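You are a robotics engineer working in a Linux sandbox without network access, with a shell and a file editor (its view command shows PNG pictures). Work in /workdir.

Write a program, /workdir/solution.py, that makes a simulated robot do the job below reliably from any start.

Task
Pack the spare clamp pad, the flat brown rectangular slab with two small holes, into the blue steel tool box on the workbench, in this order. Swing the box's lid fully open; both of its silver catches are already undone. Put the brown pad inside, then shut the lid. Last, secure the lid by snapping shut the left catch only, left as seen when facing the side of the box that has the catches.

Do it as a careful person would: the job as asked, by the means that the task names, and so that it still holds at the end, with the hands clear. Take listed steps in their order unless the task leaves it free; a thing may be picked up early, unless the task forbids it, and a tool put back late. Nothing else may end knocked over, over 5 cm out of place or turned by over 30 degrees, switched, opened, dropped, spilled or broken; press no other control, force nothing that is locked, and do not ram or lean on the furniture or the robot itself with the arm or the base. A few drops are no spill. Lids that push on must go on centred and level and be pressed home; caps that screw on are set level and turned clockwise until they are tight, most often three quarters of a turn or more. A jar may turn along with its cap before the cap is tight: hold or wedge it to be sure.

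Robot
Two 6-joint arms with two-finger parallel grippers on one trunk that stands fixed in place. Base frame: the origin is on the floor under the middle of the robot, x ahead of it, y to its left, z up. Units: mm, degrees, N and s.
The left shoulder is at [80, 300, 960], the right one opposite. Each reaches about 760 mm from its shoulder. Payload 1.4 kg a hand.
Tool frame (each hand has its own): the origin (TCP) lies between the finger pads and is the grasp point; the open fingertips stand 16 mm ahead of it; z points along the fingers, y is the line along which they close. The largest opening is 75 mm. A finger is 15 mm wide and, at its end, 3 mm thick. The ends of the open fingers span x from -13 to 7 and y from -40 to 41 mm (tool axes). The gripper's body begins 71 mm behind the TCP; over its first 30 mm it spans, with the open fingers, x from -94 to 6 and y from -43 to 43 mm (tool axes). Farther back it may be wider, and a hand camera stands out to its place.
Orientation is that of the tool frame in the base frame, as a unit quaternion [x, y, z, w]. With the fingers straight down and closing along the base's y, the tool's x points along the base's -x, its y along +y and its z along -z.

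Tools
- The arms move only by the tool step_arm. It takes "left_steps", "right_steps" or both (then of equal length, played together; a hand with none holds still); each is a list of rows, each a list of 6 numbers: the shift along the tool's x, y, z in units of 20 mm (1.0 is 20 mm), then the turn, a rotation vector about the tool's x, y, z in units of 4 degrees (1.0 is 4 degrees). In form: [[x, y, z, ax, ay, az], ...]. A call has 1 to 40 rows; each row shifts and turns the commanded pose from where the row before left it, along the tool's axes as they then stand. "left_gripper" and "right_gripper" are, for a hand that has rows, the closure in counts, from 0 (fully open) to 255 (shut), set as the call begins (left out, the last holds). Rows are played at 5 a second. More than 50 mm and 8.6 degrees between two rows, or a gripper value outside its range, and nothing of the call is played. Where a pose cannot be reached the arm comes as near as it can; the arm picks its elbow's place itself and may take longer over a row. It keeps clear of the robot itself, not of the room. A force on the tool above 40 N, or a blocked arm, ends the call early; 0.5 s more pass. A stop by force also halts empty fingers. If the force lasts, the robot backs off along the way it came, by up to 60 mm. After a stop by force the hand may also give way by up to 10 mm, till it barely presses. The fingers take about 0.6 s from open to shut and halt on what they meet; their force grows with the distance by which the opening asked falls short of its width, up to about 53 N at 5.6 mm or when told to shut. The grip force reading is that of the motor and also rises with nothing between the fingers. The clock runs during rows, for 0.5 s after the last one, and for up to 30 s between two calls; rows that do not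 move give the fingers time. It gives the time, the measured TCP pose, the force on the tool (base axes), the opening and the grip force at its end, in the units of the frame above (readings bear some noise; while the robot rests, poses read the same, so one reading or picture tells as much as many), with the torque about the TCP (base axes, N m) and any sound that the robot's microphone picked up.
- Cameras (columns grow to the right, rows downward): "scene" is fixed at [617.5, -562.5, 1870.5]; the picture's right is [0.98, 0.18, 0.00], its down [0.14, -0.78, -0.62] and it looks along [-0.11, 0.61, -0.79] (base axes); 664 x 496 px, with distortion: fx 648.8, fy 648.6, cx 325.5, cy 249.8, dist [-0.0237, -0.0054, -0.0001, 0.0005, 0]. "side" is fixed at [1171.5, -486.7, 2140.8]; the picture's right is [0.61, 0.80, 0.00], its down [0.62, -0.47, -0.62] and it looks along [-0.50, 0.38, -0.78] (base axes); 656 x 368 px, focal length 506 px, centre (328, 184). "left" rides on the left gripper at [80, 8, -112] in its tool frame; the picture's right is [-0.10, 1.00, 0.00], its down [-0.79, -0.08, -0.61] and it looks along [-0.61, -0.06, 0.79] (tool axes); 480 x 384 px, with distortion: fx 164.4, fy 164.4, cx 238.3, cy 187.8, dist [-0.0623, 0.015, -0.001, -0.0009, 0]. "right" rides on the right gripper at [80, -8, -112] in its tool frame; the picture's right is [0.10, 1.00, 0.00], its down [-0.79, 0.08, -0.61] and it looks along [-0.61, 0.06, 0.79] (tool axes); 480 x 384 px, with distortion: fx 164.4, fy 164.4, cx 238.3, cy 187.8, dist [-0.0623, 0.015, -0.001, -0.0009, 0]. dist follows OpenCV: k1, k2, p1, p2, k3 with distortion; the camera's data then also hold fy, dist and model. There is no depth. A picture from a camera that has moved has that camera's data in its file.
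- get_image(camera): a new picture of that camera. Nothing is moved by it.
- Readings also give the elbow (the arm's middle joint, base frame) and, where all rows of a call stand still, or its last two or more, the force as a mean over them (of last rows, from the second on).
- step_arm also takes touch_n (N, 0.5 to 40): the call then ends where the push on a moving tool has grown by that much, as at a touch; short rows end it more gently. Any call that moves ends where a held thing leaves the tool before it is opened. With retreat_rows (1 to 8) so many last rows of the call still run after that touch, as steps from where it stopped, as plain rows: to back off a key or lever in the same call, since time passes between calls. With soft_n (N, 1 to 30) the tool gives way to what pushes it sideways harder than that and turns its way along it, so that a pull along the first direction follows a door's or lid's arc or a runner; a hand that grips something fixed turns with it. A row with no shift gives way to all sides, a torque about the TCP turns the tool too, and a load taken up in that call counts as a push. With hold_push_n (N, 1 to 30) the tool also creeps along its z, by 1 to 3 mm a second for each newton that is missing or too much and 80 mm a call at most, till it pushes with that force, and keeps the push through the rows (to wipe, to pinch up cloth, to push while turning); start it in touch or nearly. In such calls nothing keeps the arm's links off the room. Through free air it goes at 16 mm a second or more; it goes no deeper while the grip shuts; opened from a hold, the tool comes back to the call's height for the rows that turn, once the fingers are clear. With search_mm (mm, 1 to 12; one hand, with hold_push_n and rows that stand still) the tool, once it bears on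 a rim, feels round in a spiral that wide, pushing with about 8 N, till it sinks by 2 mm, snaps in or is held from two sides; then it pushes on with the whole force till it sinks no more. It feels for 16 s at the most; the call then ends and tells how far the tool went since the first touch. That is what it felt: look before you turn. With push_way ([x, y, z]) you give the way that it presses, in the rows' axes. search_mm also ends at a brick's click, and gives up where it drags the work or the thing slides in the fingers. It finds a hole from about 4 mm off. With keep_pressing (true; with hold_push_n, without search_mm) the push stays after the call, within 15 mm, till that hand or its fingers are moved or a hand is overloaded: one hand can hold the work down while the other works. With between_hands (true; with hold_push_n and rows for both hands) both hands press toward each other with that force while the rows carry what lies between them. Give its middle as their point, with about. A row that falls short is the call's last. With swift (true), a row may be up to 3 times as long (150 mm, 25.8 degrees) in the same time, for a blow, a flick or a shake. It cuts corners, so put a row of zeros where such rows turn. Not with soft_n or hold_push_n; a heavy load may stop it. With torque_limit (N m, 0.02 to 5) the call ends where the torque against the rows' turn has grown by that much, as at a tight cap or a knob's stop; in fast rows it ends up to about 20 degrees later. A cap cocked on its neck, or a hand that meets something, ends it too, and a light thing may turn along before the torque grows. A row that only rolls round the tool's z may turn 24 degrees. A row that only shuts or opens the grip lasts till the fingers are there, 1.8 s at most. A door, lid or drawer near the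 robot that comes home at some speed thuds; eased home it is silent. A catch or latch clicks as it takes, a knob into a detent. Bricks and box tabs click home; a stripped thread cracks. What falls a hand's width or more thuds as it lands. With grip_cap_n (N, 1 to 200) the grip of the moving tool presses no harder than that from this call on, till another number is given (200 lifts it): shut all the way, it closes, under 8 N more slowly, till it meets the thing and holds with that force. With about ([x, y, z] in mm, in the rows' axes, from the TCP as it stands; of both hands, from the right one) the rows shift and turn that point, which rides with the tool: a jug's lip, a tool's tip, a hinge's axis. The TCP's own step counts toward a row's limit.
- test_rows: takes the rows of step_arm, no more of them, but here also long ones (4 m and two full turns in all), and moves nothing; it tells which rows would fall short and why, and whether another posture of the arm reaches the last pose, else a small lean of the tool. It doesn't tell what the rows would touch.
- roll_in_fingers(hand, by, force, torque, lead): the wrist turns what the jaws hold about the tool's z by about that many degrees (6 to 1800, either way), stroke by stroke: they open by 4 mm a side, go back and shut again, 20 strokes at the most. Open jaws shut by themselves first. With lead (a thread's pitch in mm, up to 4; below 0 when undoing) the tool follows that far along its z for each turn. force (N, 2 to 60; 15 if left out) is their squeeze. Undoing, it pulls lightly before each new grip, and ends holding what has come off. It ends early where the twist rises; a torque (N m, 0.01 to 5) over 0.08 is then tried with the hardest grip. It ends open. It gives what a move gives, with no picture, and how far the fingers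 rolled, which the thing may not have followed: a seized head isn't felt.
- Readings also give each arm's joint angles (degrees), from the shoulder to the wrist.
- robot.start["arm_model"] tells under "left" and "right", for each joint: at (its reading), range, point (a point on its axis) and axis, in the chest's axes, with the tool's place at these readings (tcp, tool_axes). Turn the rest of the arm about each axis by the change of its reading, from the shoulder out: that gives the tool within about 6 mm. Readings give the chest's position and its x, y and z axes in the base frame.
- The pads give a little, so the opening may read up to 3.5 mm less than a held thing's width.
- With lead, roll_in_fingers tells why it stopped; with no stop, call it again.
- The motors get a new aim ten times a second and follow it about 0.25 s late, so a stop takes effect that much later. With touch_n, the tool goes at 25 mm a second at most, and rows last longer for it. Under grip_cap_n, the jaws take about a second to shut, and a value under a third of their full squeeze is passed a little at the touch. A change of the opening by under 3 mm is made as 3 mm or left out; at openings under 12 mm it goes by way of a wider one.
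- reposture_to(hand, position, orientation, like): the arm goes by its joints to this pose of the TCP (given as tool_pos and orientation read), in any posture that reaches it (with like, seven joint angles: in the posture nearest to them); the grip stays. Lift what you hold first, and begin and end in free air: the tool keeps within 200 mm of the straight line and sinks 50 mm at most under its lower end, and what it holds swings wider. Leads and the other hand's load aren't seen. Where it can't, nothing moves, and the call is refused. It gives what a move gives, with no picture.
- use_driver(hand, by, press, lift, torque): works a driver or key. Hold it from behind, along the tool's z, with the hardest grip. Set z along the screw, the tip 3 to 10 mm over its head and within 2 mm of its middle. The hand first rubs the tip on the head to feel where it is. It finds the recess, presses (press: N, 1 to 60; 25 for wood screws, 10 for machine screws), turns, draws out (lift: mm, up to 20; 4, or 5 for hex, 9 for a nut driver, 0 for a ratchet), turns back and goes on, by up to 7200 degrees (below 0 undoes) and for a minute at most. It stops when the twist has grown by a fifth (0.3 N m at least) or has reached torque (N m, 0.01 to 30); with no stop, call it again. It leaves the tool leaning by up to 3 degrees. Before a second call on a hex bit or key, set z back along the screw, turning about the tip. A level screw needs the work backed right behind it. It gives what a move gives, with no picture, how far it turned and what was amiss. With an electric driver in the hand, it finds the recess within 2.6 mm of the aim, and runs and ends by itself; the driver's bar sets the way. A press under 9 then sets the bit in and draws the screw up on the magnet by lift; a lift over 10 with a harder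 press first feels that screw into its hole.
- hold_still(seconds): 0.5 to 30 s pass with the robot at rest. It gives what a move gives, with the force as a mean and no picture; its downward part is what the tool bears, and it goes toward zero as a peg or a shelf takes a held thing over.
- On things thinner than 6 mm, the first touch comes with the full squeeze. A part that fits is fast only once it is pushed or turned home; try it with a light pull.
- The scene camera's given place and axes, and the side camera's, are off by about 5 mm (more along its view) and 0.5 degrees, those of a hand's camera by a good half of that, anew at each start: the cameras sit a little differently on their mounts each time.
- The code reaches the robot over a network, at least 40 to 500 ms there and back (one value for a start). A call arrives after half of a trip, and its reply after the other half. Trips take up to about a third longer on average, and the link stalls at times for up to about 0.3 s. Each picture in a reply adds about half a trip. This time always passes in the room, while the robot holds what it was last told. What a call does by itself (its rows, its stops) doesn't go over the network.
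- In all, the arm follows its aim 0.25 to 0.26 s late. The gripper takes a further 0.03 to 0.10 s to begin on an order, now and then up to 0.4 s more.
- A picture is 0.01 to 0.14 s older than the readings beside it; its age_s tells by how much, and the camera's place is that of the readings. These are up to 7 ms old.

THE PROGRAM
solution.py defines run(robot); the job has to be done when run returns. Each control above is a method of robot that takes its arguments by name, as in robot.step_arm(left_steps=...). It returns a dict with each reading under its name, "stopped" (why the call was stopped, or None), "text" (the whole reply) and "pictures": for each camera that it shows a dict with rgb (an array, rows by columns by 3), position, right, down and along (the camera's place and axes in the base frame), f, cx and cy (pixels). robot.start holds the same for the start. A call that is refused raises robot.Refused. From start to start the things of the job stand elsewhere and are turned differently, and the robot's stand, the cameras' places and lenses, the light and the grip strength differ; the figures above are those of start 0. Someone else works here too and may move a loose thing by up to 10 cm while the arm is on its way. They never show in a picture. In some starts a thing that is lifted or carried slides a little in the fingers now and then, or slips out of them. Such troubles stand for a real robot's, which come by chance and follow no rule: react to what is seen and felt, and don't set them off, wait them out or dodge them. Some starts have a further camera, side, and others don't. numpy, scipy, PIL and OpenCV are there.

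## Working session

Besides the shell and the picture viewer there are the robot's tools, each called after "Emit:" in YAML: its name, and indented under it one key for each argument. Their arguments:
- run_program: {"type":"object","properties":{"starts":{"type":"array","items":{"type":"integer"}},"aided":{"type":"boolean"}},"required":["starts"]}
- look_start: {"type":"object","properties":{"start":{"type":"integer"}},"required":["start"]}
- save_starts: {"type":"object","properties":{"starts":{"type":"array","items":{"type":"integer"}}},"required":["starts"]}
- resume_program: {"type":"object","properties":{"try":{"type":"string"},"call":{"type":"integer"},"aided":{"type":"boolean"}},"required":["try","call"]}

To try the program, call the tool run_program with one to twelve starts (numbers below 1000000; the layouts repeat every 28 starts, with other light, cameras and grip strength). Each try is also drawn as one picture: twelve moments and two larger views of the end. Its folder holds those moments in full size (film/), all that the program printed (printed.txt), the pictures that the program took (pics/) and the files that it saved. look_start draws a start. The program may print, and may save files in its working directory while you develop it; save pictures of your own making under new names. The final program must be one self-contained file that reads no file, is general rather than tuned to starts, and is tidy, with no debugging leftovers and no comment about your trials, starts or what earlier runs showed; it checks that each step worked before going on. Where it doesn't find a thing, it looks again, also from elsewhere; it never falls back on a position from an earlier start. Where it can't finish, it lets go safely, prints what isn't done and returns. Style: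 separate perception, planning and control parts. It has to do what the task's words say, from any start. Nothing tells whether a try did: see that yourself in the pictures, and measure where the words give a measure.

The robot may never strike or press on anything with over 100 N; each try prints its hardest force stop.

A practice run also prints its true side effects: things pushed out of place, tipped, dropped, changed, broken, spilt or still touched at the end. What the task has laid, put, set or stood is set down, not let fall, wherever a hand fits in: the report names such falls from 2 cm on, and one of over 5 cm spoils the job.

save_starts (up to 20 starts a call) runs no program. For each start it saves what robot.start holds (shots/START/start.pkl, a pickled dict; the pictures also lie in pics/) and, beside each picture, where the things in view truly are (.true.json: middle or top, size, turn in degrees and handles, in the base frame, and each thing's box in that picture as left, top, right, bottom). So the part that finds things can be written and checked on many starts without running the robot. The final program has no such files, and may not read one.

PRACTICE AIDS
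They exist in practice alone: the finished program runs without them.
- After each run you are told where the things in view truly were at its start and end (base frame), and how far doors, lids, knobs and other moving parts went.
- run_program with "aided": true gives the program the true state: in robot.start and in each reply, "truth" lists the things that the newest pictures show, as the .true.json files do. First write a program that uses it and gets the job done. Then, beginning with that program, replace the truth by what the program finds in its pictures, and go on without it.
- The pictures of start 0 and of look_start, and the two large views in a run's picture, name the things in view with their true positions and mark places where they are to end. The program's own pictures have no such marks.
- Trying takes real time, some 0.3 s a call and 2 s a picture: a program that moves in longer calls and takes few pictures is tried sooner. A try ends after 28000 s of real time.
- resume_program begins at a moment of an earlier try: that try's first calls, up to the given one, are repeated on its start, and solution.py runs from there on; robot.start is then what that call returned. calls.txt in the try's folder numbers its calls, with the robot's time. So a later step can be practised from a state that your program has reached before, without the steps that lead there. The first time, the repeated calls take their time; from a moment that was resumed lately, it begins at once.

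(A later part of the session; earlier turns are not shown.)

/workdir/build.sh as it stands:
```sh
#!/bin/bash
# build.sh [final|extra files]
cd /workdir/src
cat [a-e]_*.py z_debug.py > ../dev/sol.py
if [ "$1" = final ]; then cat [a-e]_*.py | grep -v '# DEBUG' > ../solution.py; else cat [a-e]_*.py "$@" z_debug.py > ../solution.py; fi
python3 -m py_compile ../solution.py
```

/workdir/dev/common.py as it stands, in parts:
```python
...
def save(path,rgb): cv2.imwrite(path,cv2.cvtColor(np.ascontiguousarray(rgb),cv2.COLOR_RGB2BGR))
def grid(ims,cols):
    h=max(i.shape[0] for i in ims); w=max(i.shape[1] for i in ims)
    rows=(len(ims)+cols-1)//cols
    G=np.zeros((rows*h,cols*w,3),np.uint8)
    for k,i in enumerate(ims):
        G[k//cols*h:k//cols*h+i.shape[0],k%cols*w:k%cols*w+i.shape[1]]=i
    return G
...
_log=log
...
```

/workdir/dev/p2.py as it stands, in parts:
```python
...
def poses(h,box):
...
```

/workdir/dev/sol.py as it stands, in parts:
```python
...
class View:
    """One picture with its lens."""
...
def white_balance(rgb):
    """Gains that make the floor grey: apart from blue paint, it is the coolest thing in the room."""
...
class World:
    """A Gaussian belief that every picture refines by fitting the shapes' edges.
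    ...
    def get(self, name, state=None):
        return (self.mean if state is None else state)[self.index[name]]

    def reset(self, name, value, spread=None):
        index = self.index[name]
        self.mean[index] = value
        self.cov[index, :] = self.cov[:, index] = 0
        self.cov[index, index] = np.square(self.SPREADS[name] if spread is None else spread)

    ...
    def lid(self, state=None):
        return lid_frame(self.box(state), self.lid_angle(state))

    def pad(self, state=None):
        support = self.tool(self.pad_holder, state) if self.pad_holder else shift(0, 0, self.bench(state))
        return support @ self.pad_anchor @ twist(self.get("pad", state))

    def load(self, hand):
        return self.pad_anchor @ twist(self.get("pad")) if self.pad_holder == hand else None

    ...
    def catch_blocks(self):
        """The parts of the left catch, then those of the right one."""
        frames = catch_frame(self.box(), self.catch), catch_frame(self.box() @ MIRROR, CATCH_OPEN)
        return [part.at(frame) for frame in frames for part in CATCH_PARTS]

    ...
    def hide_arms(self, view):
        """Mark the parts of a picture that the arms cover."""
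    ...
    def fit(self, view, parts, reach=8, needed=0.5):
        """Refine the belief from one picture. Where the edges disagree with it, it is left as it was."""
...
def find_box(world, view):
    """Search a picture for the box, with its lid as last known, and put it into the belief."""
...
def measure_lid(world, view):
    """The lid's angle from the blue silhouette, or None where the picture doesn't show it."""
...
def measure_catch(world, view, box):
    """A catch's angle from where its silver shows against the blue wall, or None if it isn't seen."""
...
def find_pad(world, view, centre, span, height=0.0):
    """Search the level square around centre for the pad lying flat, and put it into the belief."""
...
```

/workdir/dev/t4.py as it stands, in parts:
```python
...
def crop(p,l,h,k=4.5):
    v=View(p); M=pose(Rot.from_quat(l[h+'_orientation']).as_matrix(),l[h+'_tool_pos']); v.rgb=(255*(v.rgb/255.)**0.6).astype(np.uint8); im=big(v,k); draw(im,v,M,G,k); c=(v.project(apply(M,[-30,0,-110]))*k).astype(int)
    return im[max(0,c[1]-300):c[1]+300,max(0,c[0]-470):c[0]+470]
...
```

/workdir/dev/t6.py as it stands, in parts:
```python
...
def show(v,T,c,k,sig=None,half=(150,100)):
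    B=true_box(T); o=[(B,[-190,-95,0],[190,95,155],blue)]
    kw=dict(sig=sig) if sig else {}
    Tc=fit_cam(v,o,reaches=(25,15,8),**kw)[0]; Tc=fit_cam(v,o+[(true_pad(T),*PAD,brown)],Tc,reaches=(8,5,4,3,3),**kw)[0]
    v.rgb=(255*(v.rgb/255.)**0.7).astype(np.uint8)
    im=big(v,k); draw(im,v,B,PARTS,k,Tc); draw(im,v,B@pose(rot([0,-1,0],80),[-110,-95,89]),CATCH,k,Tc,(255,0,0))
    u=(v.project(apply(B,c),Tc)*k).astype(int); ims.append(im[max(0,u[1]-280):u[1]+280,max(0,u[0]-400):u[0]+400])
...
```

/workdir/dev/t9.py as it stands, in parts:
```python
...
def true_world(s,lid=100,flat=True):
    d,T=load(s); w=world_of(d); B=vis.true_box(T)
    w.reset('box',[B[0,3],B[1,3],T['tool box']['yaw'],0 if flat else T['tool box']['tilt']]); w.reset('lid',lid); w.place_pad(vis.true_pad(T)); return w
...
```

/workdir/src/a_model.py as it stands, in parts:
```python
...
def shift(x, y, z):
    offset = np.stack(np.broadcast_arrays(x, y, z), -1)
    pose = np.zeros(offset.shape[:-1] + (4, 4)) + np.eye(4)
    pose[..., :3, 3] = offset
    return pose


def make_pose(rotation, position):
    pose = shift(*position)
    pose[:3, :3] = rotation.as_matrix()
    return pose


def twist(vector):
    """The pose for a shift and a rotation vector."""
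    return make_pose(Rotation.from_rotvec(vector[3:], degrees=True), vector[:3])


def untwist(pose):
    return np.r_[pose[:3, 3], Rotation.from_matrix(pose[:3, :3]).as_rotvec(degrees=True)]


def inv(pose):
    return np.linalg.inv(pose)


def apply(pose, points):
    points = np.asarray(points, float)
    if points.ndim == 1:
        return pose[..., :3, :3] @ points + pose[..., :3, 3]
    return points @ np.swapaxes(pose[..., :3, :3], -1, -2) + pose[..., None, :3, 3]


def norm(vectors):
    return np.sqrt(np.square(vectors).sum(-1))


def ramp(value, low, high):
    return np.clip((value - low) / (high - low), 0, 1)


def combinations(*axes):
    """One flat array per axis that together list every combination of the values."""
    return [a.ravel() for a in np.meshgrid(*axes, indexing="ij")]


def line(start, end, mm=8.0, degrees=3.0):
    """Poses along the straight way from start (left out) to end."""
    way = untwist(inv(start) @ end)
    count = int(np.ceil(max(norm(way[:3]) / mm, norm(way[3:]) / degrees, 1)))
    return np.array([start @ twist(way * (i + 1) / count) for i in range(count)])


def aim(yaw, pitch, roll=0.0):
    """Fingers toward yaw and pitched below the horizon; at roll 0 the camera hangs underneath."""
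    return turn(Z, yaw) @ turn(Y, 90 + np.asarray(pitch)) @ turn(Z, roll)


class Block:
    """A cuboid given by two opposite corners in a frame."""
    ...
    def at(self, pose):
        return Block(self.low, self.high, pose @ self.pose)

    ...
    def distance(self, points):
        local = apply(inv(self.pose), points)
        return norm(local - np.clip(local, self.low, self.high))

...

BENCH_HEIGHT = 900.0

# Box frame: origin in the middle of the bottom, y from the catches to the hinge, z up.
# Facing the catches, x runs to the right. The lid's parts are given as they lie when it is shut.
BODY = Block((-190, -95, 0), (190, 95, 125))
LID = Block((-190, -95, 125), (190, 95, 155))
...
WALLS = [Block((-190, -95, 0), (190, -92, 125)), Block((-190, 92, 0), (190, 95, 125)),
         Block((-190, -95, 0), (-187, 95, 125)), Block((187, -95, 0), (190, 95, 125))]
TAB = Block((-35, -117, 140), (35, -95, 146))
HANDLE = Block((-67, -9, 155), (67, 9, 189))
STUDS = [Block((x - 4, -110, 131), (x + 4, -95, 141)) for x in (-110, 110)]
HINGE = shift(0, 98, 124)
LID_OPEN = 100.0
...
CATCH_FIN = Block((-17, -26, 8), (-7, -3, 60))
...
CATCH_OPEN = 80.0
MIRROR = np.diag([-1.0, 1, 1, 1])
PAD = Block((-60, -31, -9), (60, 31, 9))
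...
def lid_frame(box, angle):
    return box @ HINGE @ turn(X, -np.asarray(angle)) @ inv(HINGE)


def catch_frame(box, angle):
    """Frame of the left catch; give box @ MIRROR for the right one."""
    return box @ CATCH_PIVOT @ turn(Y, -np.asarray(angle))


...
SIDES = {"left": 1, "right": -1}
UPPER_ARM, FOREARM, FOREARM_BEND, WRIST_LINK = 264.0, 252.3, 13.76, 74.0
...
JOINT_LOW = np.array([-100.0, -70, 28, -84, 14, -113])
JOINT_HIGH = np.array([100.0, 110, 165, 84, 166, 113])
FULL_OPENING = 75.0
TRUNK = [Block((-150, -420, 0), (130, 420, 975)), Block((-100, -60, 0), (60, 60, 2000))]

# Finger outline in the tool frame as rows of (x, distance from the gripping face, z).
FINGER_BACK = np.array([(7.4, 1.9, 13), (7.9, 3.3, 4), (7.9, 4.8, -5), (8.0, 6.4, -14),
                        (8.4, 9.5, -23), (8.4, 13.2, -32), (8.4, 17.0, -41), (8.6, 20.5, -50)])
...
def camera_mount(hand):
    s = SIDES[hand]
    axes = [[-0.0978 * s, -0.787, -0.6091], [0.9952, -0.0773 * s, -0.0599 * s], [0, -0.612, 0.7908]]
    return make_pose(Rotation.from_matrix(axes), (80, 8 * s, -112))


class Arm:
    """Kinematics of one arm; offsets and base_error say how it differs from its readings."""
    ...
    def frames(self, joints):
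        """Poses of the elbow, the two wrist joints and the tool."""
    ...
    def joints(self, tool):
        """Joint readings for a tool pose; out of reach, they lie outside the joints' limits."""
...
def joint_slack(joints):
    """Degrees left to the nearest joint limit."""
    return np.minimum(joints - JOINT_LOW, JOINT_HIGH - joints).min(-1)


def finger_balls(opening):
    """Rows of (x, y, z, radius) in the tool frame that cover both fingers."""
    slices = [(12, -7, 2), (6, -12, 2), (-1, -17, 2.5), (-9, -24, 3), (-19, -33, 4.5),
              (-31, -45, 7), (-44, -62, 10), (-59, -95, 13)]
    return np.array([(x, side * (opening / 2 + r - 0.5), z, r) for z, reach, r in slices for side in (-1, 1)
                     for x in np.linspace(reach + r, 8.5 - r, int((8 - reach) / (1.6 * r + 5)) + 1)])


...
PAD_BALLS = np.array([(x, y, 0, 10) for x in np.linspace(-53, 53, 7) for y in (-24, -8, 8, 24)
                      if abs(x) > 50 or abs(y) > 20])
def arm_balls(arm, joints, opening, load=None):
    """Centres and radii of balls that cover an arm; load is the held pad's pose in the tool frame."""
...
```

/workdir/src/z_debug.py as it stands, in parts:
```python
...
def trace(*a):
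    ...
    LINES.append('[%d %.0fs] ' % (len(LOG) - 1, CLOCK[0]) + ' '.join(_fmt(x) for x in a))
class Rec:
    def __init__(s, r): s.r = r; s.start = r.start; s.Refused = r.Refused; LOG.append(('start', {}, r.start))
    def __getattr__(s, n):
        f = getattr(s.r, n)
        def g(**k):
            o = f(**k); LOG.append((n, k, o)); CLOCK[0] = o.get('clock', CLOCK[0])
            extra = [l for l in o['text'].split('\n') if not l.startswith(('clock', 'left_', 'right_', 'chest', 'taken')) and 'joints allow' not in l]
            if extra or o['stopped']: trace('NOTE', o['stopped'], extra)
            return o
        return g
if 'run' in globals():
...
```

```bash
cd /workdir/dev; cat > t11.py <<'EOF'
from common import *; from sol import *
import common
def meas(o,h): return make_pose(Rotation.from_quat(o[h+'_orientation']),o[h+'_tool_pos'])
for run in ['004_start0','004_start3','004_start7']:
    L=common._log(run)
    for h in SIDES:
        A=Arm(h); cmd=meas(L[0][2],h); prev=A.joints(cmd); E=[];D=[];Q=[]
        cmd[:3,:3]=np.round(cmd[:3,:3])
        for n,k,o in L[1:]:
            if n!='step_arm' or h+'_steps' not in k: continue
            for r in k[h+'_steps']: last=A.joints(cmd); cmd=cmd@twist(np.array(r)*[20,20,20,4,4,4])
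            if o['stopped'] or any('reach' in x for x in o): break
            q=A.joints(meas(o,h)); E.append(A.joints(cmd)-q); D.append(np.where(np.sign(q-prev)==np.sign(A.joints(cmd)-last+1e-6*(q-prev)),q-prev,0)); Q.append(q-o[h+'_joint angles'][:2]+[0]*6 if 0 else q); prev=q
        E,D=np.array(E),np.array(D)
        print(run,h,len(E),' | '.join('%.2f±%.2f %.2f±%.2f'%(E[D[:,j]>3,j].mean(),E[D[:,j]>3,j].std(),E[D[:,j]<-3,j].mean(),E[D[:,j]<-3,j].std()) for j in range(6)))
print(L[1][2]['text'][:900]); print(L[1][2]['left_orientation'],L[1][2]['left_joint angles'])
EOF
python3 t11.py 2>&1 | grep -v Warn
```

```text
004_start0 left 27 0.69±0.17 0.20±0.20 | 0.90±0.38 0.36±0.38 | -0.27±0.19 -1.23±0.24 | 1.11±0.39 0.31±0.55 | 0.81±0.28 0.27±0.21 | 0.00±0.41 -0.31±0.31
004_start0 right 27 0.09±0.15 -0.24±0.18 | 0.53±0.21 -0.23±0.30 | 0.39±0.36 -0.34±0.46 | 0.06±0.28 -0.54±0.33 | 0.29±0.17 -0.32±0.24 | 0.34±0.12 0.12±0.22
004_start3 left 27 1.06±0.34 0.34±0.17 | -0.20±0.45 -0.72±0.44 | 1.03±0.25 0.13±0.33 | -0.64±0.69 -1.23±0.53 | 1.61±0.47 0.70±0.45 | 1.20±0.46 0.81±0.42
004_start3 right 27 0.08±0.26 -0.31±0.13 | -0.11±0.38 -0.67±0.18 | 0.89±0.34 0.13±0.77 | -0.19±0.55 -1.11±0.40 | 0.39±0.23 -0.25±0.27 | 0.56±0.06 0.26±0.37
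004_start7 left 27 1.03±0.22 0.28±0.23 | -0.03±0.49 -0.49±0.42 | 0.62±0.26 -0.08±0.51 | 0.07±0.74 -0.42±0.51 | 1.56±0.36 0.66±0.38 | 0.50±0.54 0.45±0.32
004_start7 right 27 0.51±0.36 0.22±0.22 | 0.56±0.32 -0.39±0.41 | 0.43±0.38 -0.40±0.29 | 0.34±0.16 -0.52±0.31 | 0.66±0.23 0.14±0.34 | 0.34±0.23 -0.03±0.34
clock: 2.0
left_tool_pos: [301.9, 297.7, 996.7]
left_orientation: [0.005, 1.0, -0.003, -0.002]
left_wrist_force: [1.0, 0.5, -2.0]
left_moment: [0.03, -0.04, 0.03]
left_opening: 75.1
left_grasp_force: 0.0
left_joint angles: [0.3, 3.3, 0.0, 97.5, 79.5, 89.6, -0.3]
left_elbow: [95.1, 299.9, 1224.1]
right_tool_pos: [397.8, -299.8, 884.2]
right_orientation: [-0.002, 1.0, 0.003, 0.001]
right_wrist_force: [-0.9, -0.1, 0.3]
right_moment: [0.02, -0.02, -0.01]
right_opening: 75.1
right_grasp_force: 0.1
right_joint angles: [-0.1, 26.8, 0.0, 93.3, 59.8, 89.7, -0.3]
right_elbow: [199.1, -299.9, 1195.9]
left joints allow a turn about the tool's z of: [120.0, -120.0]
chest position: [0.2, -0.1, 960.0]
chest axes: [[1.0, 0.0, 0.0], [0.0, 1.0, 0.0], [0.0, 0.0, 1.0]]
[0.005, 1.0, -0.003, -0.002] [0.3, 3.3, 0.0, 97.5, 79.5, 89.6, -0.3]
```

```bash
cd /workdir && cat > src/c_planning.py <<'EOF'


# ======================================================================================
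# Planning: clearance and ways through free air
# ======================================================================================

JOINT_MARGIN = 3.0
JOINT_LEVERS = np.array([9.0, 9, 7, 4, 3, 2])
FINGER_COUNT = len(finger_balls(0))


def other(hand):
    return "left" if hand == "right" else "right"


def rest_posture(hand):
    return Arm(hand).joints(shift(340, 400 * SIDES[hand], 1100) @ aim(0, 50))


class Room:
    """The obstacles round one arm as the belief has them; the fingers may meet those named in touching."""

    def __init__(self, world, hand, opening=None, load=None, lid_angle=None, touching=(), without=()):
        self.arm = world.arm(hand)
        self.opening = world.opening[hand] if opening is None else opening
        self.load = world.load(hand) if load is None else load
        self.touching = touching
        lid_angle = world.lid_angle() if lid_angle is None else lid_angle
        box, bench = world.box(), shift(0, 0, world.bench())
        elbow, _, wrist, tool = world.arm(other(hand)).frames(world.joints[other(hand)])
        parts = {
            "bench": [BENCH.at(bench)],
            "body": [wall.at(box) for wall in WALLS] if lid_angle > 60 else [BODY.at(box)],
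            "lid": [part.at(lid_frame(box, lid_angle)) for part in [LID, TAB, HANDLE] + STUDS],
            "catches": world.catch_blocks(),
            "pad": [PAD.at(world.pad())] if world.pad_anchor is not None and self.load is None else [],
            "trunk": TRUNK,
            "other arm": [GRIPPER.at(tool), HAND_CAMERA.at(tool), WRIST.at(wrist), FOREARM_BLOCK.at(elbow)]}
        self.parts = {name: blocks for name, blocks in parts.items() if name not in without}

    def gaps(self, joints):
        """For each posture, the room round the fingers and their load, and round the rest of the arm."""
        centres, radii = arm_balls(self.arm, joints, self.opening, self.load)
        number = np.arange(len(radii))
        front = (number < FINGER_COUNT) | (number >= len(radii) - (0 if self.load is None else len(PAD_BALLS)))
        gaps = np.full(centres.shape[:-1], 200.0)
        for name, blocks in self.parts.items():
            sizes = np.where(front & (name in self.touching), -200, radii)
            for block in blocks:
                gaps = np.minimum(gaps, block.distance(centres.reshape(-1, 3)).reshape(gaps.shape) - sizes)
        return gaps[..., front].min(-1), gaps[..., radii > 10].min(-1)

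    def cost(self, tools, tip_room=0.0):
        """How cramped each option is, given as a row of tool poses; infinite where it can't be done."""
        joints = self.arm.joints(tools)
        slack = joint_slack(joints).min(-1)
        cost = np.full(len(tools), np.inf)
        for chosen in np.array_split(np.flatnonzero(slack > JOINT_MARGIN), 1 + tools[..., 0, 0].size // 2000):
            if len(chosen):
                tips, arm = (gap.min(-1) for gap in self.gaps(joints[chosen]))
                cramped = 2 * ramp(arm, 25, 5) ** 2 + ramp(slack[chosen], 15, JOINT_MARGIN) ** 2
                cost[chosen] = np.where((tips > tip_room) & (arm > 5), cramped, np.inf)
        return cost

    def _rate_routes(self, corners):
        """Cost and least clearance of routes given by their corners in joint space."""
        shares = np.linspace(0, 1, 13)[:, None]
        legs = corners[:, :-1, None] * (1 - shares) + corners[:, 1:, None] * shares
        lengths = norm(np.diff(corners, axis=1) * JOINT_LEVERS)
        gaps = np.minimum(*self.gaps(legs))
        crowding = 6 * ramp(gaps, 45, 0) ** 2 + 20 * np.maximum(0, 4 - gaps)
        return (lengths * (1 + crowding.mean(-1))).sum(1)

    def route(self, start, goal):
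        """Postures from start to goal that keep well clear of everything, or None."""
        random = np.random.default_rng(0)
        lifts = [np.array([0, -back, fold, 0, 0, 0]) for back, fold in ((3, 0), (12, 0), (24, 0), (24, 22), (45, 35))]
        routes = np.array([[start, start + a, (start + a + goal + b) / 2, goal + b, goal] for a in lifts for b in lifts])
        needed = min(8, np.minimum(*self.gaps(np.array([start, goal]))).min() - 2)
        for attempt in range(40):
            routes[:, 1:-1] = np.clip(routes[:, 1:-1], JOINT_LOW + 6, JOINT_HIGH - 6)
            best = routes[self._rate_routes(routes).argmin()]
            path = np.vstack([np.linspace(a, b, 40)[1:] for a, b in zip(best, best[1:])])
            least = np.minimum(*self.gaps(path)).min()
            if least > 35 or (attempt >= 8 and least > needed):
                return path
            routes = np.repeat(best[None], 16, 0)
            routes[1:, 1:-1] += (random.normal(0, 1, (15, 3, 6)) * random.choice([0, 0, 25, 70], (15, 3, 1))
                                 / JOINT_LEVERS)
        return None


# ======================================================================================
# Planning: where to look from, and how to work the lid and the catch
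# ======================================================================================

FINGERTIP = shift(0, 0, 13)
LID_AJAR = 24.0


def cheapest(options, cost):
    return options[np.argmin(cost)] if np.isfinite(cost).any() else None


def viewpoint(world, hand, target, distance, bearing, elevation):
    """A tool pose from which the hand's camera looks at target from about that distance and direction."""
    more, aside, steeper, lean = combinations((-40, 0, 50, 100), np.arange(-60, 61, 15), (-20, -10, 0, 10),
                                              (5, 20, 35))
    yaw, pitch = bearing + aside, elevation + steeper
    tools = aim(yaw, pitch + lean)
    eyes = target - aim(yaw, pitch)[:, :3, Z] * (distance + more)[:, None]
    tools[:, :3, 3] = eyes - apply(tools, camera_mount(hand)[:3, 3])
    wish = (more / 70) ** 2 + (aside / 30) ** 2 + (steeper / 20) ** 2 + ((lean - 20) / 25) ** 2
    return cheapest(tools, Room(world, hand).cost(tools[:, None], tip_room=30) * 2 + wish)


def plan_tab_lift(world, hand):
    """The tool's orientation in the box's frame for lifting the lid with a fingertip under its tab."""
    yaw, pitch, roll = combinations(np.arange(30, 91, 5), (-10, -5, 0, 5, 10), (-95, -85, -75, 75, 85, 95))
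    options = aim(yaw, pitch, roll)
    cost = ((yaw - 65) / 40) ** 2 + (pitch / 15) ** 2 + ((np.abs(roll) - 90) / 25) ** 2
    for angle in 0, LID_AJAR:
        room = Room(world, hand, 0, lid_angle=angle, touching=["lid"], without=["other arm"])
        cost += room.cost(np.stack([under_tab(world, options, angle, away) for away in (0, 1)], 1))
    return cheapest(options, cost)


def under_tab(world, orientation, angle, away=0.0):
    """The tool with its tip under the tab of the lid at that angle; away moves it out from there."""
    tip = apply(lid_frame(np.eye(4), angle), (TAB.low[X] + 24, TAB.high[Y] - 8, TAB.low[Z] - 3))
    return world.box() @ shift(*tip) @ shift(-30 * away, -40 * away, 0) @ orientation @ inv(FINGERTIP)


def plan_lid_hold(world, hand):
    """The tool's pose in the lid's frame with the lid's left end loosely between the fingers."""
    radius, swing, way = combinations((120, 140, 160), np.arange(-30, 31, 10), (-90, 90))
    middle = (LID.low[Z] + LID.high[Z]) / 2
    options = shift(LID.low[X] + 10, HINGE[Y, 3] - radius, middle) @ aim(swing, 0, way)
    cost = ((radius - 160) / 50) ** 2 + (swing / 30) ** 2
    for angle in np.linspace(2, LID_OPEN + 3, 7):
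        tools = lid_frame(world.box(), angle) @ options
        room = Room(world, hand, 40, lid_angle=angle, touching=["lid", "body"], without=["other arm"])
        cost += room.cost(np.stack([tools, tools @ shift(0, 0, -55)], 1)) / 3
    return cheapest(options, cost)


def plan_catch_push(world, hand):
    """The tool's orientation in the box's frame for pushing the left catch round with a fingertip."""
    yaw, pitch, roll = combinations(np.arange(20, 91, 5), (-10, -5, 0, 5, 10), (-100, -85, -70, 70, 85, 100))
    options = aim(yaw, pitch, roll)
    tools = np.stack([behind_catch(world, options, angle, away)
                      for angle in (CATCH_OPEN + 12, CATCH_OPEN / 2, -10) for away in (0, 1)], 1)
    room = Room(world, hand, 0, touching=["catches"], without=["other arm"])
    return cheapest(options, room.cost(tools) + ((yaw - 60) / 25) ** 2 + ((pitch + 5) / 15) ** 2
                    + ((np.abs(roll) - 90) / 40) ** 2)


def behind_catch(world, orientation, angle, away=0.0):
    """The tool with its tip behind the fin of the catch at that angle; away moves it out from there."""
    tip = apply(catch_frame(np.eye(4), angle), (CATCH_FIN.low[X] - 3, -11, 46))
    return world.box() @ shift(*tip) @ shift(-20 * away, -40 * away, 0) @ orientation @ inv(FINGERTIP)
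EOF
cat > src/d_control.py <<'EOF'


# ======================================================================================
# Control: the robot's arms and cameras
# ======================================================================================

ROW_UNITS = np.array([20, 20, 20, 4, 4, 4.0])
MAX_ROWS = 40
FRICTION_LAG = np.array([0.25, 0.33, 0.42, 0.35, 0.33, 0.13])


class Setback(Exception):
    """A step didn't go as planned."""


class Rig:
    """Moves the arms to true poses and keeps the belief supplied with readings and pictures."""

    def __init__(self, robot):
        self.robot, self.world = robot, World()
        self.gains = {name: white_balance(picture["rgb"]) for name, picture in robot.start["pictures"].items()}
        self.fixed_cameras = [name for name in ("scene", "side") if name in self.gains]
        self.last_way = {hand: np.zeros(6) for hand in SIDES}
        self._note(robot.start)

    def _note(self, reply):
        self.reply = reply
        for hand in SIDES:
            read = make_pose(Rotation.from_quat(reply[hand + "_orientation"]), reply[hand + "_tool_pos"])
            self.world.joints[hand] = Arm(hand).joints(read)
            self.world.opening[hand] = reply[hand + "_opening"]

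    def force(self, hand):
        return np.array(self.reply[hand + "_wrist_force"])

    def look(self, camera, fit_fingers=False):
        view = View(camera, self.robot.get_image(camera=camera)["pictures"][camera], self.gains[camera])
        if fit_fingers:
            self.world.fit(view, ("fingers",), reach=6, needed=0.3)
        self.world.hide_arms(view)
        return view

    def _step(self, hand, rows, opening=None, **options):
        if opening is not None:
            options[hand + "_gripper"] = int(round(255 * (1 - opening / FULL_OPENING)))
        try:
            self._note(self.robot.step_arm(**{hand + "_steps": rows}, **options))
        except self.robot.Refused as refusal:
            raise Setback(f"a move was refused: {refusal}") from refusal
        trace("step", hand, len(rows), self.world.tool(hand), "F", self.force(hand), "open", self.world.opening[hand])  # DEBUG
        return not (self.reply["stopped"] or any("out of reach" in key for key in self.reply))

    def grip(self, hand, opening, **options):
        self._step(hand, [[0.0] * 6] * 4, opening, **options)

    def follow(self, hand, path, pace=30.0, **options):
        """Play a list of postures at pace mm a row, leading each joint by its friction. False if cut short."""
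        arm = Arm(hand)
        path = np.vstack([self.world.joints[hand], path])
        tools = arm.tool(path)
        steps = np.array([untwist(step) for step in inv(tools[:-1]) @ tools[1:]])
        spans = np.maximum(norm(steps[:, :3]) / pace, norm(steps[:, 3:]) / min(6.0, pace / 2.5))
        progress = np.r_[0, np.cumsum(spans + 1e-9)]
        marks = np.linspace(0, progress[-1], int(np.ceil(progress[-1])) + 1)[1:]
        postures = np.column_stack([np.interp(marks, progress, joint) for joint in path.T])
        for batch in np.array_split(postures, -(-len(postures) // MAX_ROWS)):
            previous, way = self.world.joints[hand], self.last_way[hand]
            aims = [previous + FRICTION_LAG * way]
            for posture in batch:
                way, previous = np.clip(way + (posture - previous) / 0.15, -1, 1), posture
                aims.append(posture + FRICTION_LAG * way)
            self.last_way[hand] = way
            tools = arm.tool(np.array(aims))
            rows = [(untwist(step) / ROW_UNITS).tolist() for step in inv(tools[:-1]) @ tools[1:]]
            if not self._step(hand, rows, **options):
                return False
        return True

    def glide(self, hand, tools, pace=12.0, **options):
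        """Move in straight lines through true tool poses. False if cut short."""
        corners = [self.world.tool(hand), *tools]
        path = self.world.arm(hand).joints(np.vstack([line(a, b) for a, b in zip(corners, corners[1:])]))
        return self.follow(hand, np.clip(path, JOINT_LOW - 2, JOINT_HIGH + 2), pace, **options)

    def settle(self, hand, tool, tolerance=1.0):
        """Work the hand to a pose in free air until its readings agree with it."""
        for _ in range(5):
            miss = untwist(inv(self.world.tool(hand)) @ tool)
            if norm(miss[:3]) < tolerance and norm(miss[3:]) < tolerance:
                return
            if not self.glide(hand, [tool]):
                raise Setback(f"the {hand} hand met something")

    def go_to_posture(self, hand, posture, opening=None):
        widest = max(self.world.opening[hand], opening or 0)
        path = Room(self.world, hand, widest).route(self.world.joints[hand], posture)
        if path is None:
            raise Setback(f"the {hand} arm has no free way")
        if not self.follow(hand, path, 20 if self.world.pad_holder == hand else 30, opening=opening):
            raise Setback(f"the {hand} arm was stopped on its way")

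    def go_to(self, hand, tool, opening=None):
        self.go_to_posture(hand, self.world.arm(hand).joints(tool), opening)

    def rest(self, hand):
        if np.abs(self.world.joints[hand] - rest_posture(hand)).max() > 4:
            self.go_to_posture(hand, rest_posture(hand))

    def rise(self, hand):
        """From beside the bench, first back and up, then to the rest posture."""
        arm = Arm(hand)
        back = arm.tool(self.world.joints[hand])
        back[X, 3] = min(back[X, 3], 290)
        up = shift(0, 0, max(0, 990 - back[Z, 3])) @ back
        if not self.follow(hand, [*arm.joints(np.array([back, up])), rest_posture(hand)], opening=FULL_OPENING):
            raise Setback(f"the {hand} arm was stopped on its way up")
EOF
python3 - <<'EOF'
p='/workdir/src/a_model.py'; s=open(p).read()
s=s.replace("BENCH_HEIGHT = 900.0\n","BENCH_HEIGHT = 900.0\nBENCH = Block((330, -1500, -400), (1500, 1500, 0))\n")
s=s.replace("\n# Finger outline in","""GRIPPER, HAND_CAMERA = Block((-100, -50, -100), (10, 50, 16)), Block((0, -28, -141), (107, 28, -101))
WRIST, FOREARM_BLOCK = Block((-102, -44, -80), (40, 44, 70)), Block((-97, -45, -48), (45, 45, FOREARM + 40))

# Finger outline in""")
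open(p,'w').write(s)
p='/workdir/src/z_debug.py'; s=open(p).read()
s=s.replace("            return o\n","""            if o.get('truth') and n == 'get_image': trace('TRUE', truth_line(o['truth']))
            return o
""")
s=s.replace("class Rec:","""def truth_line(t):
    t = {x['name']: x for x in (t['things'] if isinstance(t, dict) else t)}; out = []
    for n in 'tool box', 'spare clamp pad':
        if n in t: out += [n[-3:], t[n]['centre'], t[n].get('yaw'), t[n].get('tilt')]
    for n in t:
        if 'now' in t[n] and 'tool box' in n: out += [n[9:], t[n]['now']]
    return ' '.join(map(str, out))
class Rec:""")
open(p,'w').write(s)
EOF
cat > src/p3.py <<'EOF'

def run(robot):
    rig=Rig(robot); w=rig.world
    for h in SIDES: rig.rise(h)
    v=rig.look('scene'); find_box(w,v); find_pad(w,v,w.box()[:3,3],520)
    for h in SIDES:
        w.fit(rig.look(h,True),('box','lid'),reach=26)
        tgt=apply(w.box(),(-100,0,80))
        for b,e in ((-SIDES[h]*30,40),(-SIDES[h]*55,20)):
            rig.go_to(h,viewpoint(w,h,tgt,380,b,e)); w.fit(rig.look(h,True),('box','lid'),reach=16)
    o=plan_tab_lift(w,'right'); hold=plan_lid_hold(w,'left'); trace('tab',o,'hold',hold)
    rig.go_to('right',under_tab(w,o,-3,1),0); w.fit(rig.look('right'),('box','lid'))
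    rig.settle('right',under_tab(w,o,-3,1)); rig.settle('right',under_tab(w,o,-3,0)); rig.look('right')
    rig.glide('right',[under_tab(w,o,a) for a in np.linspace(0,LID_AJAR,7)],8)
    w.reset('lid',LID_AJAR,[3]); v=rig.look('scene'); trace('lid',measure_lid(w,v)); w.fit(v,('box','lid'))
    back=shift(0,0,-55)
    rig.go_to('left',w.lid()@hold@back,58); w.fit(rig.look('left'),('box','lid'))
    rig.settle('left',w.lid()@hold@back); rig.glide('left',[w.lid()@hold]); rig.grip('left',39); rig.look('left')
    rig.glide('right',[under_tab(w,o,LID_AJAR-7),under_tab(w,o,LID_AJAR-7,1)]); rig.look('scene'); rig.rest('right')
    for a0,a1 in ((LID_AJAR,50),(50,70),(70,88),(88,102)):
        rig.glide('left',lid_frame(w.box(),np.linspace(a0,a1,6))@hold,10); rig.look('scene')
    w.reset('lid',100,[2]); rig.grip('left',58); rig.glide('left',[w.lid()@hold@back]); w.fit(rig.look('left'),('box','lid'))
    rig.rest('left'); v=rig.look('scene'); trace('lid',measure_lid(w,v)); w.fit(v,('box','lid'))
    rig.go_to('left',w.lid()@hold@back,58); w.fit(rig.look('left'),('box','lid'))
    rig.settle('left',w.lid()@hold@back); rig.glide('left',[w.lid()@hold]); rig.grip('left',39)
    for a0,a1 in ((100,85),(85,50),(50,10),(10,2.5)):
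        rig.glide('left',lid_frame(w.box(),np.linspace(a0,a1,8))@hold,10 if a1>5 else 4); rig.look('scene')
    rig.glide('left',[lid_frame(w.box(),2)@hold@back],6); w.reset('lid',0); w.fit(rig.look('left'),('box','lid'))
    rig.rest('left'); v=rig.look('scene'); trace('lid',measure_lid(w,v)); w.fit(v,('box','lid')); measure_catch(w,v,w.box())
    o=plan_catch_push(w,'right'); trace('catch',o)
    rig.go_to('right',behind_catch(w,o,92,1),0); v=rig.look('right'); w.fit(v,('box','lid')); measure_catch(w,v,w.box())
    rig.settle('right',behind_catch(w,o,92,1)); rig.settle('right',behind_catch(w,o,92,0)); rig.look('right')
    for a in range(80,-21,-10):
        rig.glide('right',[behind_catch(w,o,a)],4); rig.look('right')
    rig.glide('right',[behind_catch(w,o,15),behind_catch(w,o,15,1)]); w.catch=0; v=rig.look('right'); w.fit(v,('box','lid')); measure_catch(w,v,w.box())
    rig.rest('right'); v=rig.look('scene'); w.fit(v,('box','lid')); measure_catch(w,v,w.box()); measure_catch(w,v,w.box()@MIRROR)
EOF
./build.sh p3.py; cd dev; cat > t12.py <<'EOF'
from t9 import *
import time
def ypr(o):
    if o is None: return None
    z=o[:3,2]; y=np.degrees(np.arctan2(z[1],z[0])); p=-np.degrees(np.arcsin(z[2])); m=inv(aim(y,p))@o
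    return int(round(y)),int(round(p)),int(round(np.degrees(np.arctan2(m[1,0],m[0,0]))))
if __name__=='__main__':
  for s in (0,1,2,4,5,6,16,24,25,26,27):
    w=true_world(s,0,False)
    for h in SIDES: w.joints[h]=rest_posture(h)
    t=time.time(); o=plan_tab_lift(w,'right'); hold=plan_lid_hold(w,'left'); c=plan_catch_push(w,'right')
    out=[s,ypr(o),ypr(hold),hold is not None and 98-hold[1,3],ypr(c),round(time.time()-t,1)]
    if o is not None:
        t=time.time(); q=w.arm('right').joints(under_tab(w,o,-3,1)); r=Room(w,'right'); p=r.route(w.joints['right'],q); out+=[p is not None and np.minimum(*r.gaps(p)).min().round(),round(time.time()-t,1)]
        w.joints['right']=w.arm('right').joints(under_tab(w,o,24)); w.reset('lid',24); out+=[np.round(Room(w,'left',58,touching=['lid']).gaps(w.arm('left').joints(w.lid()@hold)))]
    print(*out)
  print(rest_posture('left'))
EOF
python3 t12.py
```

```text
0 (65, 0, -85) (0, 0, 90) 160.0 (60, 5, -85) 0.2 32.0 0.6 [43. 52.]
1 (65, 0, -85) (0, 0, 90) 160.0 (60, 0, -85) 0.2 32.0 0.6 [43. 52.]
2 (65, 0, -85) (0, 0, 90) 160.0 (60, 0, 85) 0.2 32.0 0.6 [43. 52.]
4 (70, -5, -95) (10, 0, 90) 160.0 (60, -5, -85) 0.2 35.0 0.6 [45. 47.]
5 (65, 0, 85) (0, 0, 90) 160.0 (65, 5, -85) 0.2 32.0 0.6 [43. 52.]
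6 (65, 0, -85) (0, 0, 90) 160.0 (60, 0, -85) 0.1 32.0 0.6 [43. 50.]
16 (65, 0, -85) (-10, 0, 90) 160.0 (65, 5, -85) 0.1 32.0 0.6 [41. 49.]
24 (65, 0, -85) (0, 0, 90) 160.0 (60, -5, 85) 0.1 32.0 0.6 [43. 52.]
25 (65, 0, -85) (0, 0, 90) 160.0 (55, 0, 85) 0.1 32.0 0.6 [43. 52.]
26 (55, 0, 85) (-10, 0, 90) 160.0 (55, 5, -85) 0.1 30.0 0.6 [41. 49.]
27 (65, 0, 85) (0, 0, 90) 160.0 (60, 5, -85) 0.2 32.0 0.6 [43. 52.]
[-25.8 -14.7  95.3  62.4  73.7 -20.4]
```

Emit:
run_program:
  starts: [0]
  aided: true

```text
start 0: the program ran to its end; ended at 163 s after 105 calls; force stops 0; side effects: none; picture: runs/005_start0/film.png
truly, at the start (base frame, mm): tool box lid middle [655.0, 38.0, 1051.0], turned to -0.0 degrees (shut 0.0, open 100.0); spare clamp pad middle [582.0, -142.0, 909.0], turned -1.0 degrees; tool box middle [655.0, 41.0, 962.0], turned 0.0 degrees; tool box left catch middle [514.0, -65.0, 984.0], turned to 80.0 degrees (shut 0.0, open 80.0); washer middle [540.0, -360.0, 901.0], turned -90.0 degrees; washer middle [540.0, -395.0, 901.0], turned -90.0 degrees; washer middle [575.0, -360.0, 901.0], turned -90.0 degrees; washer middle [540.0, -430.0, 901.0], turned -90.0 degrees; washer middle [575.0, -395.0, 901.0], turned -90.0 degrees; right workbench drawer middle [648.0, -249.0, 778.0], slid to 0.0 (shut 0.0, open 415.0); marker pen middle [670.0, 400.0, 909.0], turned -82.0 degrees; left workbench drawer middle [648.0, 409.0, 778.0], slid to 0.0 (shut 0.0, open 415.0); bolt middle [720.0, -360.0, 909.0], turned -98.0 degrees; parts scale tare button middle [574.0, 625.0, 919.0], slid to -0.0 (shut 0.0, open 2.0); sponge middle [780.0, 280.0, 916.0]; measuring jug middle [700.0, -520.0, 972.0], turned 110.0 degrees
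truly, at the end (base frame, mm): tool box lid middle [676.0, 42.0, 1051.0], turned to -0.0 degrees (shut 0.0, open 100.0); spare clamp pad middle [582.0, -142.0, 909.0], turned -1.0 degrees; tool box middle [676.0, 45.0, 962.0], turned 2.0 degrees; tool box left catch middle [540.0, -66.0, 984.0], turned to 80.0 degrees (shut 0.0, open 80.0); washer middle [540.0, -395.0, 901.0], turned -90.0 degrees; washer middle [540.0, -430.0, 901.0], turned -90.0 degrees; washer middle [540.0, -360.0, 901.0], turned -90.0 degrees; washer middle [575.0, -395.0, 901.0], turned -90.0 degrees; washer middle [575.0, -360.0, 901.0], turned -90.0 degrees; parts scale tare button middle [574.0, 625.0, 919.0], slid to -0.0 (shut 0.0, open 2.0); marker pen middle [670.0, 400.0, 909.0], turned -82.0 degrees; measuring jug middle [700.0, -520.0, 972.0], turned 110.0 degrees; bolt middle [720.0, -360.0, 909.0], turned -98.0 degrees; left workbench drawer middle [648.0, 409.0, 778.0], slid to 0.0 (shut 0.0, open 415.0)
truly, parts that move: tool box lid turns from 0 (shut) to 100 (open) degrees: -0 at the start, -0 to 9.6 on the way, -0 at the end; tool box left catch turns from 0 (shut) to 80 (open) degrees: 80 at the start, 80 to 80 on the way, 80 at the end; right workbench drawer slides from 0 (shut) to 415 (open) mm: 0 at the start, 0 to 0 on the way, 0 at the end; left workbench drawer slides from 0 (shut) to 415 (open) mm: 0 at the start, 0 to 0 on the way, 0 at the end; parts scale tare button slides from 0 (shut) to 2 (open) mm: -0 at the start, -0 to -0 on the way, -0 at the end; tool box right catch turns from 0 (shut) to 80 (open) degrees: 80 at the start, 80 to 80 on the way, 80 at the end
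```

```bash
cd /workdir; cut -c1-170 runs/005_start0/trace.txt | head -75
cat > dev/show.py <<'EOF'
# show.py RUN call... [-k scale] [-c cols] [-f]: pictures with fit overlay
import sys; from common import *
a=sys.argv[1:]; k=1.0; cols=3; over='-n' not in a; crop=None
a=[x for x in a if x!='-n']
if '-k' in a: i=a.index('-k'); k=float(a[i+1]); del a[i:i+2]
if '-c' in a: i=a.index('-c'); cols=int(a[i+1]); del a[i:i+2]
if '-z' in a: i=a.index('-z'); crop=list(map(int,a[i+1].split(','))); del a[i:i+2]
L=log(a[0]); F=pickle.load(open(f'/workdir/runs/{a[0]}/fits.pkl','rb')); ims=[]
for i in map(int,a[1:]):
    for c,p in L[i][2]['pictures'].items():
        im=cv2.resize(p['rgb'],None,fx=k,fy=k,interpolation=cv2.INTER_CUBIC)
        for f in F:
            if f[0]==i and over:
                for q,g in zip(f[3],f[4]): cv2.circle(im,tuple(np.round((q+.5)*k-.5).astype(int)),1,((0,255,0) if f[5] else (255,255,0)) if g else (255,0,0),-1)
        if crop: im=im[int(crop[1]*k):int(crop[3]*k),int(crop[0]*k):int(crop[2]*k)].copy()
        cv2.putText(im,f'{i} {c}',(4,14),0,.5,(255,255,0),1); ims.append(im)
save('/workdir/view/z.png',grid(ims,min(cols,len(ims))))
EOF
```

```text
[1 4s] step left 14 [ 338.9  402.2 1097.7 -179.8   39.9 -179.7] F [-0.9 -2.  -4.4] open 75.00
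[2 7s] step right 14 [ 339.2 -401.2 1100.   179.7   39.9  179.8] F [1.6 0.2 0.4] open 75.00
[3 7s] TRUE box [655.0, 41.0, 962.0] 0.0 0 pad [582.0, -142.0, 909.0] -1.0 0 lid -0.0 left catch 80.0
[3 7s] fit scene box+lid 203/205 chi 0.20 ok box [649.4  41.    0.   -0.1] lid 0.00 bench 898.10
[3 7s] pad candidate scene 576.41 -142.95 0.00 0.99
[3 7s] fit scene pad 74/81 chi 0.03 ok pad [ 576.4 -142.8  907.1   -1.     0.     0. ]
[4 7s] TRUE box [655.0, 41.0, 962.0] 0.0 0 pad [582.0, -142.0, 909.0] -1.0 0 lid -0.0 left catch 80.0
[4 7s] fit left fingers 76/77 chi 2.45 ok
[4 7s] fit left box+lid 107/115 chi 3.39 ok box [649.1  39.2   0.2  -0.1] lid -0.00 bench 899.64
[5 12s] step left 11 [ 375.   126.2 1135.7  149.6   39.9  179.5] F [-2.6  3.2 -5.3] open 75.00
[6 12s] TRUE box [655.0, 41.0, 962.0] 0.0 0 pad [582.0, -142.0, 909.0] -1.0 0 lid -0.0 left catch 80.0
[6 12s] fit left fingers 64/77 chi 0.03 ok
[6 12s] fit left box+lid 66/104 chi 2.00 ok box [647.5  38.2   0.1  -0.1] lid 0.00 bench 901.10
[7 15s] step left 6 [ 417.1  215.  1098.   125.3   50.1 -179.7] F [3.6 1.3 5.1] open 75.00
[8 15s] TRUE box [655.0, 41.0, 962.0] 0.0 0 pad [582.0, -142.0, 909.0] -1.0 0 lid -0.0 left catch 80.0
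[8 15s] fit left fingers 74/77 chi 0.02 ok
[8 15s] fit left box+lid 126/129 chi 0.82 ok box [647.3  38.    0.2  -0.1] lid -0.00 bench 901.18
[9 15s] TRUE box [655.0, 41.0, 962.0] 0.0 0 pad [582.0, -142.0, 909.0] -1.0 0 lid -0.0 left catch 80.0
[9 15s] fit right fingers 79/82 chi 0.79 ok
[9 15s] fit right box+lid 93/104 chi 1.70 ok box [648.7  38.    0.3  -0.1] lid -0.00 bench 901.08
[10 20s] step right 14 [ 372.7  -52.3 1135.2 -149.7   40.  -179.9] F [-2.7 -2.  -2.9] open 75.00
[11 20s] TRUE box [655.0, 41.0, 962.0] 0.0 0 pad [582.0, -142.0, 909.0] -1.0 0 lid -0.0 left catch 80.0 right catch 80.0
[11 20s] fit right fingers 70/84 chi 0.22 ok
[11 20s] fit right box+lid 83/107 chi 1.15 ok box [649.2  38.1   0.1  -0.1] lid 0.00 bench 901.51
[12 22s] step right 7 [ 416.1 -140.  1101.3 -124.9   49.8 -179.5] F [-0.3  1.2  3.1] open 75.00
[13 22s] TRUE box [655.0, 41.0, 962.0] 0.0 0 pad [582.0, -142.0, 909.0] -1.0 0 lid -0.0 left catch 80.0 right catch 80.0
[13 22s] fit right fingers 72/84 chi 0.05 ok
[13 22s] fit right box+lid 118/128 chi 0.40 ok box [649.3  38.    0.1  -0.1] lid 0.00 bench 901.49
[13 22s] tab [  0.   0.   0. -25.   5. -90.] hold [-180.  -62.  140.   90.    0.   90.]
[14 29s] step right 21 [ 601.5 -112.6 1027.3  -24.6    5.9  -89.7] F [-0.5  0.2 -0.2] open 0.00
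[15 29s] TRUE box [655.0, 41.0, 962.0] 0.0 0 pad [582.0, -142.0, 909.0] -1.0 0 lid -0.0 left catch 80.0 right catch 80.0
[15 29s] fit right box+lid 84/91 chi 3.39 ok box [649.5  38.1   0.1  -0.1] lid 0.00 bench 901.33
[16 30s] step right 1 [ 604.4 -118.3 1027.6  -24.8    4.7  -89.9] F [-7.2  0.1  0.5] open 0.00
[17 31s] step right 1 [ 604.1 -117.8 1027.9  -24.8    4.7  -89.9] F [1.8 0.5 0.6] open 0.00
[18 32s] step right 1 [ 603.5 -117.  1027.1  -25.     5.1  -89.7] F [ 2.8  0.8 -0.3] open 0.00
[19 34s] step right 5 [ 632.3  -78.5 1028.1  -25.1    5.1  -90. ] F [-5.  -1.8  1.6] open 0.00
[20 35s] step right 1 [ 633.7  -77.1 1027.3  -24.7    4.9  -89.9] F [-4.7 -1.6  0.9] open 0.00
[21 35s] TRUE box [655.0, 41.0, 962.0] 0.0 0 pad [582.0, -142.0, 909.0] -1.0 0 lid -0.0 left catch 80.0 right catch 80.0
[22 39s] step right 12 [ 639.2  -67.7 1066.2  -26.7   12.   -94.8] F [-4.4 -5.2 -6. ] open 0.00
[23 39s] TRUE box [657.0, 44.0, 962.0] 1.0 0 pad [582.0, -142.0, 909.0] -1.0 0 lid 8.8 left catch 80.0 right catch 80.0
[23 39s] lid 12.00
[23 39s] fit scene box+lid 71/171 chi 9.19 REJECTED box [649.1  38.    0.1  -0.1] lid 15.26 bench 901.38
[24 45s] step left 22 [ 414.6   -4.6 1107.9   90.    24.3   89.8] F [-0.2  1.4  2.3] open 58.00
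[25 45s] TRUE box [657.0, 44.0, 962.0] 1.0 0 pad [582.0, -142.0, 909.0] -1.0 0 lid 9.1 left catch 80.0 right catch 80.0
[25 45s] fit left box+lid 87/131 chi 7.65 ok box [649.6  37.5   0.2  -0.1] lid 17.79 bench 901.10
[26 47s] step left 2 [ 415.   -12.1 1088.5   89.9   17.5   90.1] F [-0.1  0.5  0.9] open 58.00
[27 49s] step left 5 [ 457.2  -15.2 1089.7   91.    16.8   90.5] F [-10.4   6.1  -0.2] open 57.90
[28 50s] step left 4 [ 458.4  -17.6 1085.1   90.5   16.2   90.6] F [-8.7  3.3  0.7] open 38.90
[29 50s] TRUE box [667.0, 44.0, 962.0] 2.0 0 pad [582.0, -142.0, 909.0] -1.0 0 lid 9.6 left catch 80.0 right catch 80.0
[30 53s] step right 7 [ 595.4  -96.2 1128.7  -21.9   -0.6  -86.1] F [ 6.9  1.2 -0.2] open 0.00
[31 53s] TRUE box [667.0, 44.0, 962.0] 2.0 0 pad [582.0, -142.0, 909.0] -1.0 0 lid 8.4 left catch 80.0 right catch 80.0
[32 60s] step right 27 [ 331.8 -404.5 1101.3 -177.7   40.1 -177. ] F [ 2.4 -0.5  2. ] open 0.00
[33 63s] NOTE None ['heard: thud']
[33 63s] step left 11 [ 478.8   51.4 1160.1   88.9   51.8   88. ] F [ 2.7 -4.2  1.9] open 38.90
[34 63s] TRUE box [676.0, 45.0, 962.0] 2.0 0 pad [582.0, -142.0, 909.0] -1.0 0 lid -0.0 left catch 80.0 right catch 80.0
[35 66s] step left 7 [ 469.8   96.5 1180.9   90.2   70.    90.2] F [-0.4  1.2 -1.5] open 38.90
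[36 66s] TRUE box [676.0, 45.0, 962.0] 2.0 0 pad [582.0, -142.0, 909.0] -1.0 0 lid -0.0 left catch 80.0 right catch 80.0
[37 68s] step left 6 [ 469.2  144.5 1186.1   88.3   87.9   87.7] F [ 2.5 -3.3  1. ] open 38.90
[38 68s] TRUE box [676.0, 45.0, 962.0] 2.0 0 pad [582.0, -142.0, 909.0] -1.0 0 lid -0.0 left catch 80.0 right catch 80.0
[39 71s] step left 5 [ 467.8  184.5 1178.3  -89.4   77.8  -89.3] F [ 2.4 -1.   1.2] open 38.90
[40 71s] TRUE box [676.0, 45.0, 962.0] 2.0 0 pad [582.0, -142.0, 909.0] -1.0 0 lid -0.0 left catch 80.0
[41 73s] step left 4 [ 467.9  184.6 1178.2  -89.4   77.7  -89.4] F [ 0.9 -1.5  0.7] open 57.90
[42 75s] step left 5 [ 414.3  177.6 1182.1  -88.5   79.2  -88.8] F [ 1.9 -0.9  2.4] open 57.90
[43 75s] TRUE box [676.0, 45.0, 962.0] 2.0 0 pad [582.0, -142.0, 909.0] -1.0 0 lid -0.0 left catch 80.0
[43 75s] fit left box+lid 2/90 chi 0.06 REJECTED box [649.6  37.5   0.2  -0.1] lid 100.00 bench 901.14
[44 79s] step left 16 [ 335.2  393.  1095.9 -175.3   37.6 -174.8] F [-2.2 -3.5 -5.4] open 57.90
[45 79s] TRUE box [676.0, 45.0, 962.0] 2.0 0 pad [582.0, -142.0, 909.0] -1.0 0 lid -0.0 left catch 80.0
[45 79s] lid 12.00
[45 79s] fit scene box+lid 23/209 chi 0.01 REJECTED box [649.7  37.6   0.2  -0.1] lid 100.00 bench 901.09
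[46 84s] step left 15 [ 414.5  177.1 1178.2  -93.1   80.7  -93. ] F [ 0.1  2.3 -0.4] open 57.90
[47 84s] TRUE box [676.0, 45.0, 962.0] 2.0 0 pad [582.0, -142.0, 909.0] -1.0 0 lid -0.0 left catch 80.0
[47 84s] fit left box+lid 2/96 chi 0.01 REJECTED box [649.7  37.5   0.1  -0.1] lid 100.00 bench 901.08
[48 86s] step left 1 [ 414.7  177.2 1179.7  -90.    80.   -90.1] F [ 3.  -1.8  3.1] open 57.90
[49 87s] step left 1 [ 413.8  179.9 1180.   -88.9   79.9  -89.3] F [ 0.7 -0.4  2.7] open 57.90
[50 88s] step left 1 [ 413.6  178.5 1179.1  -89.4   80.   -89.6] F [-0.9  1.6 -1.7] open 57.90
```

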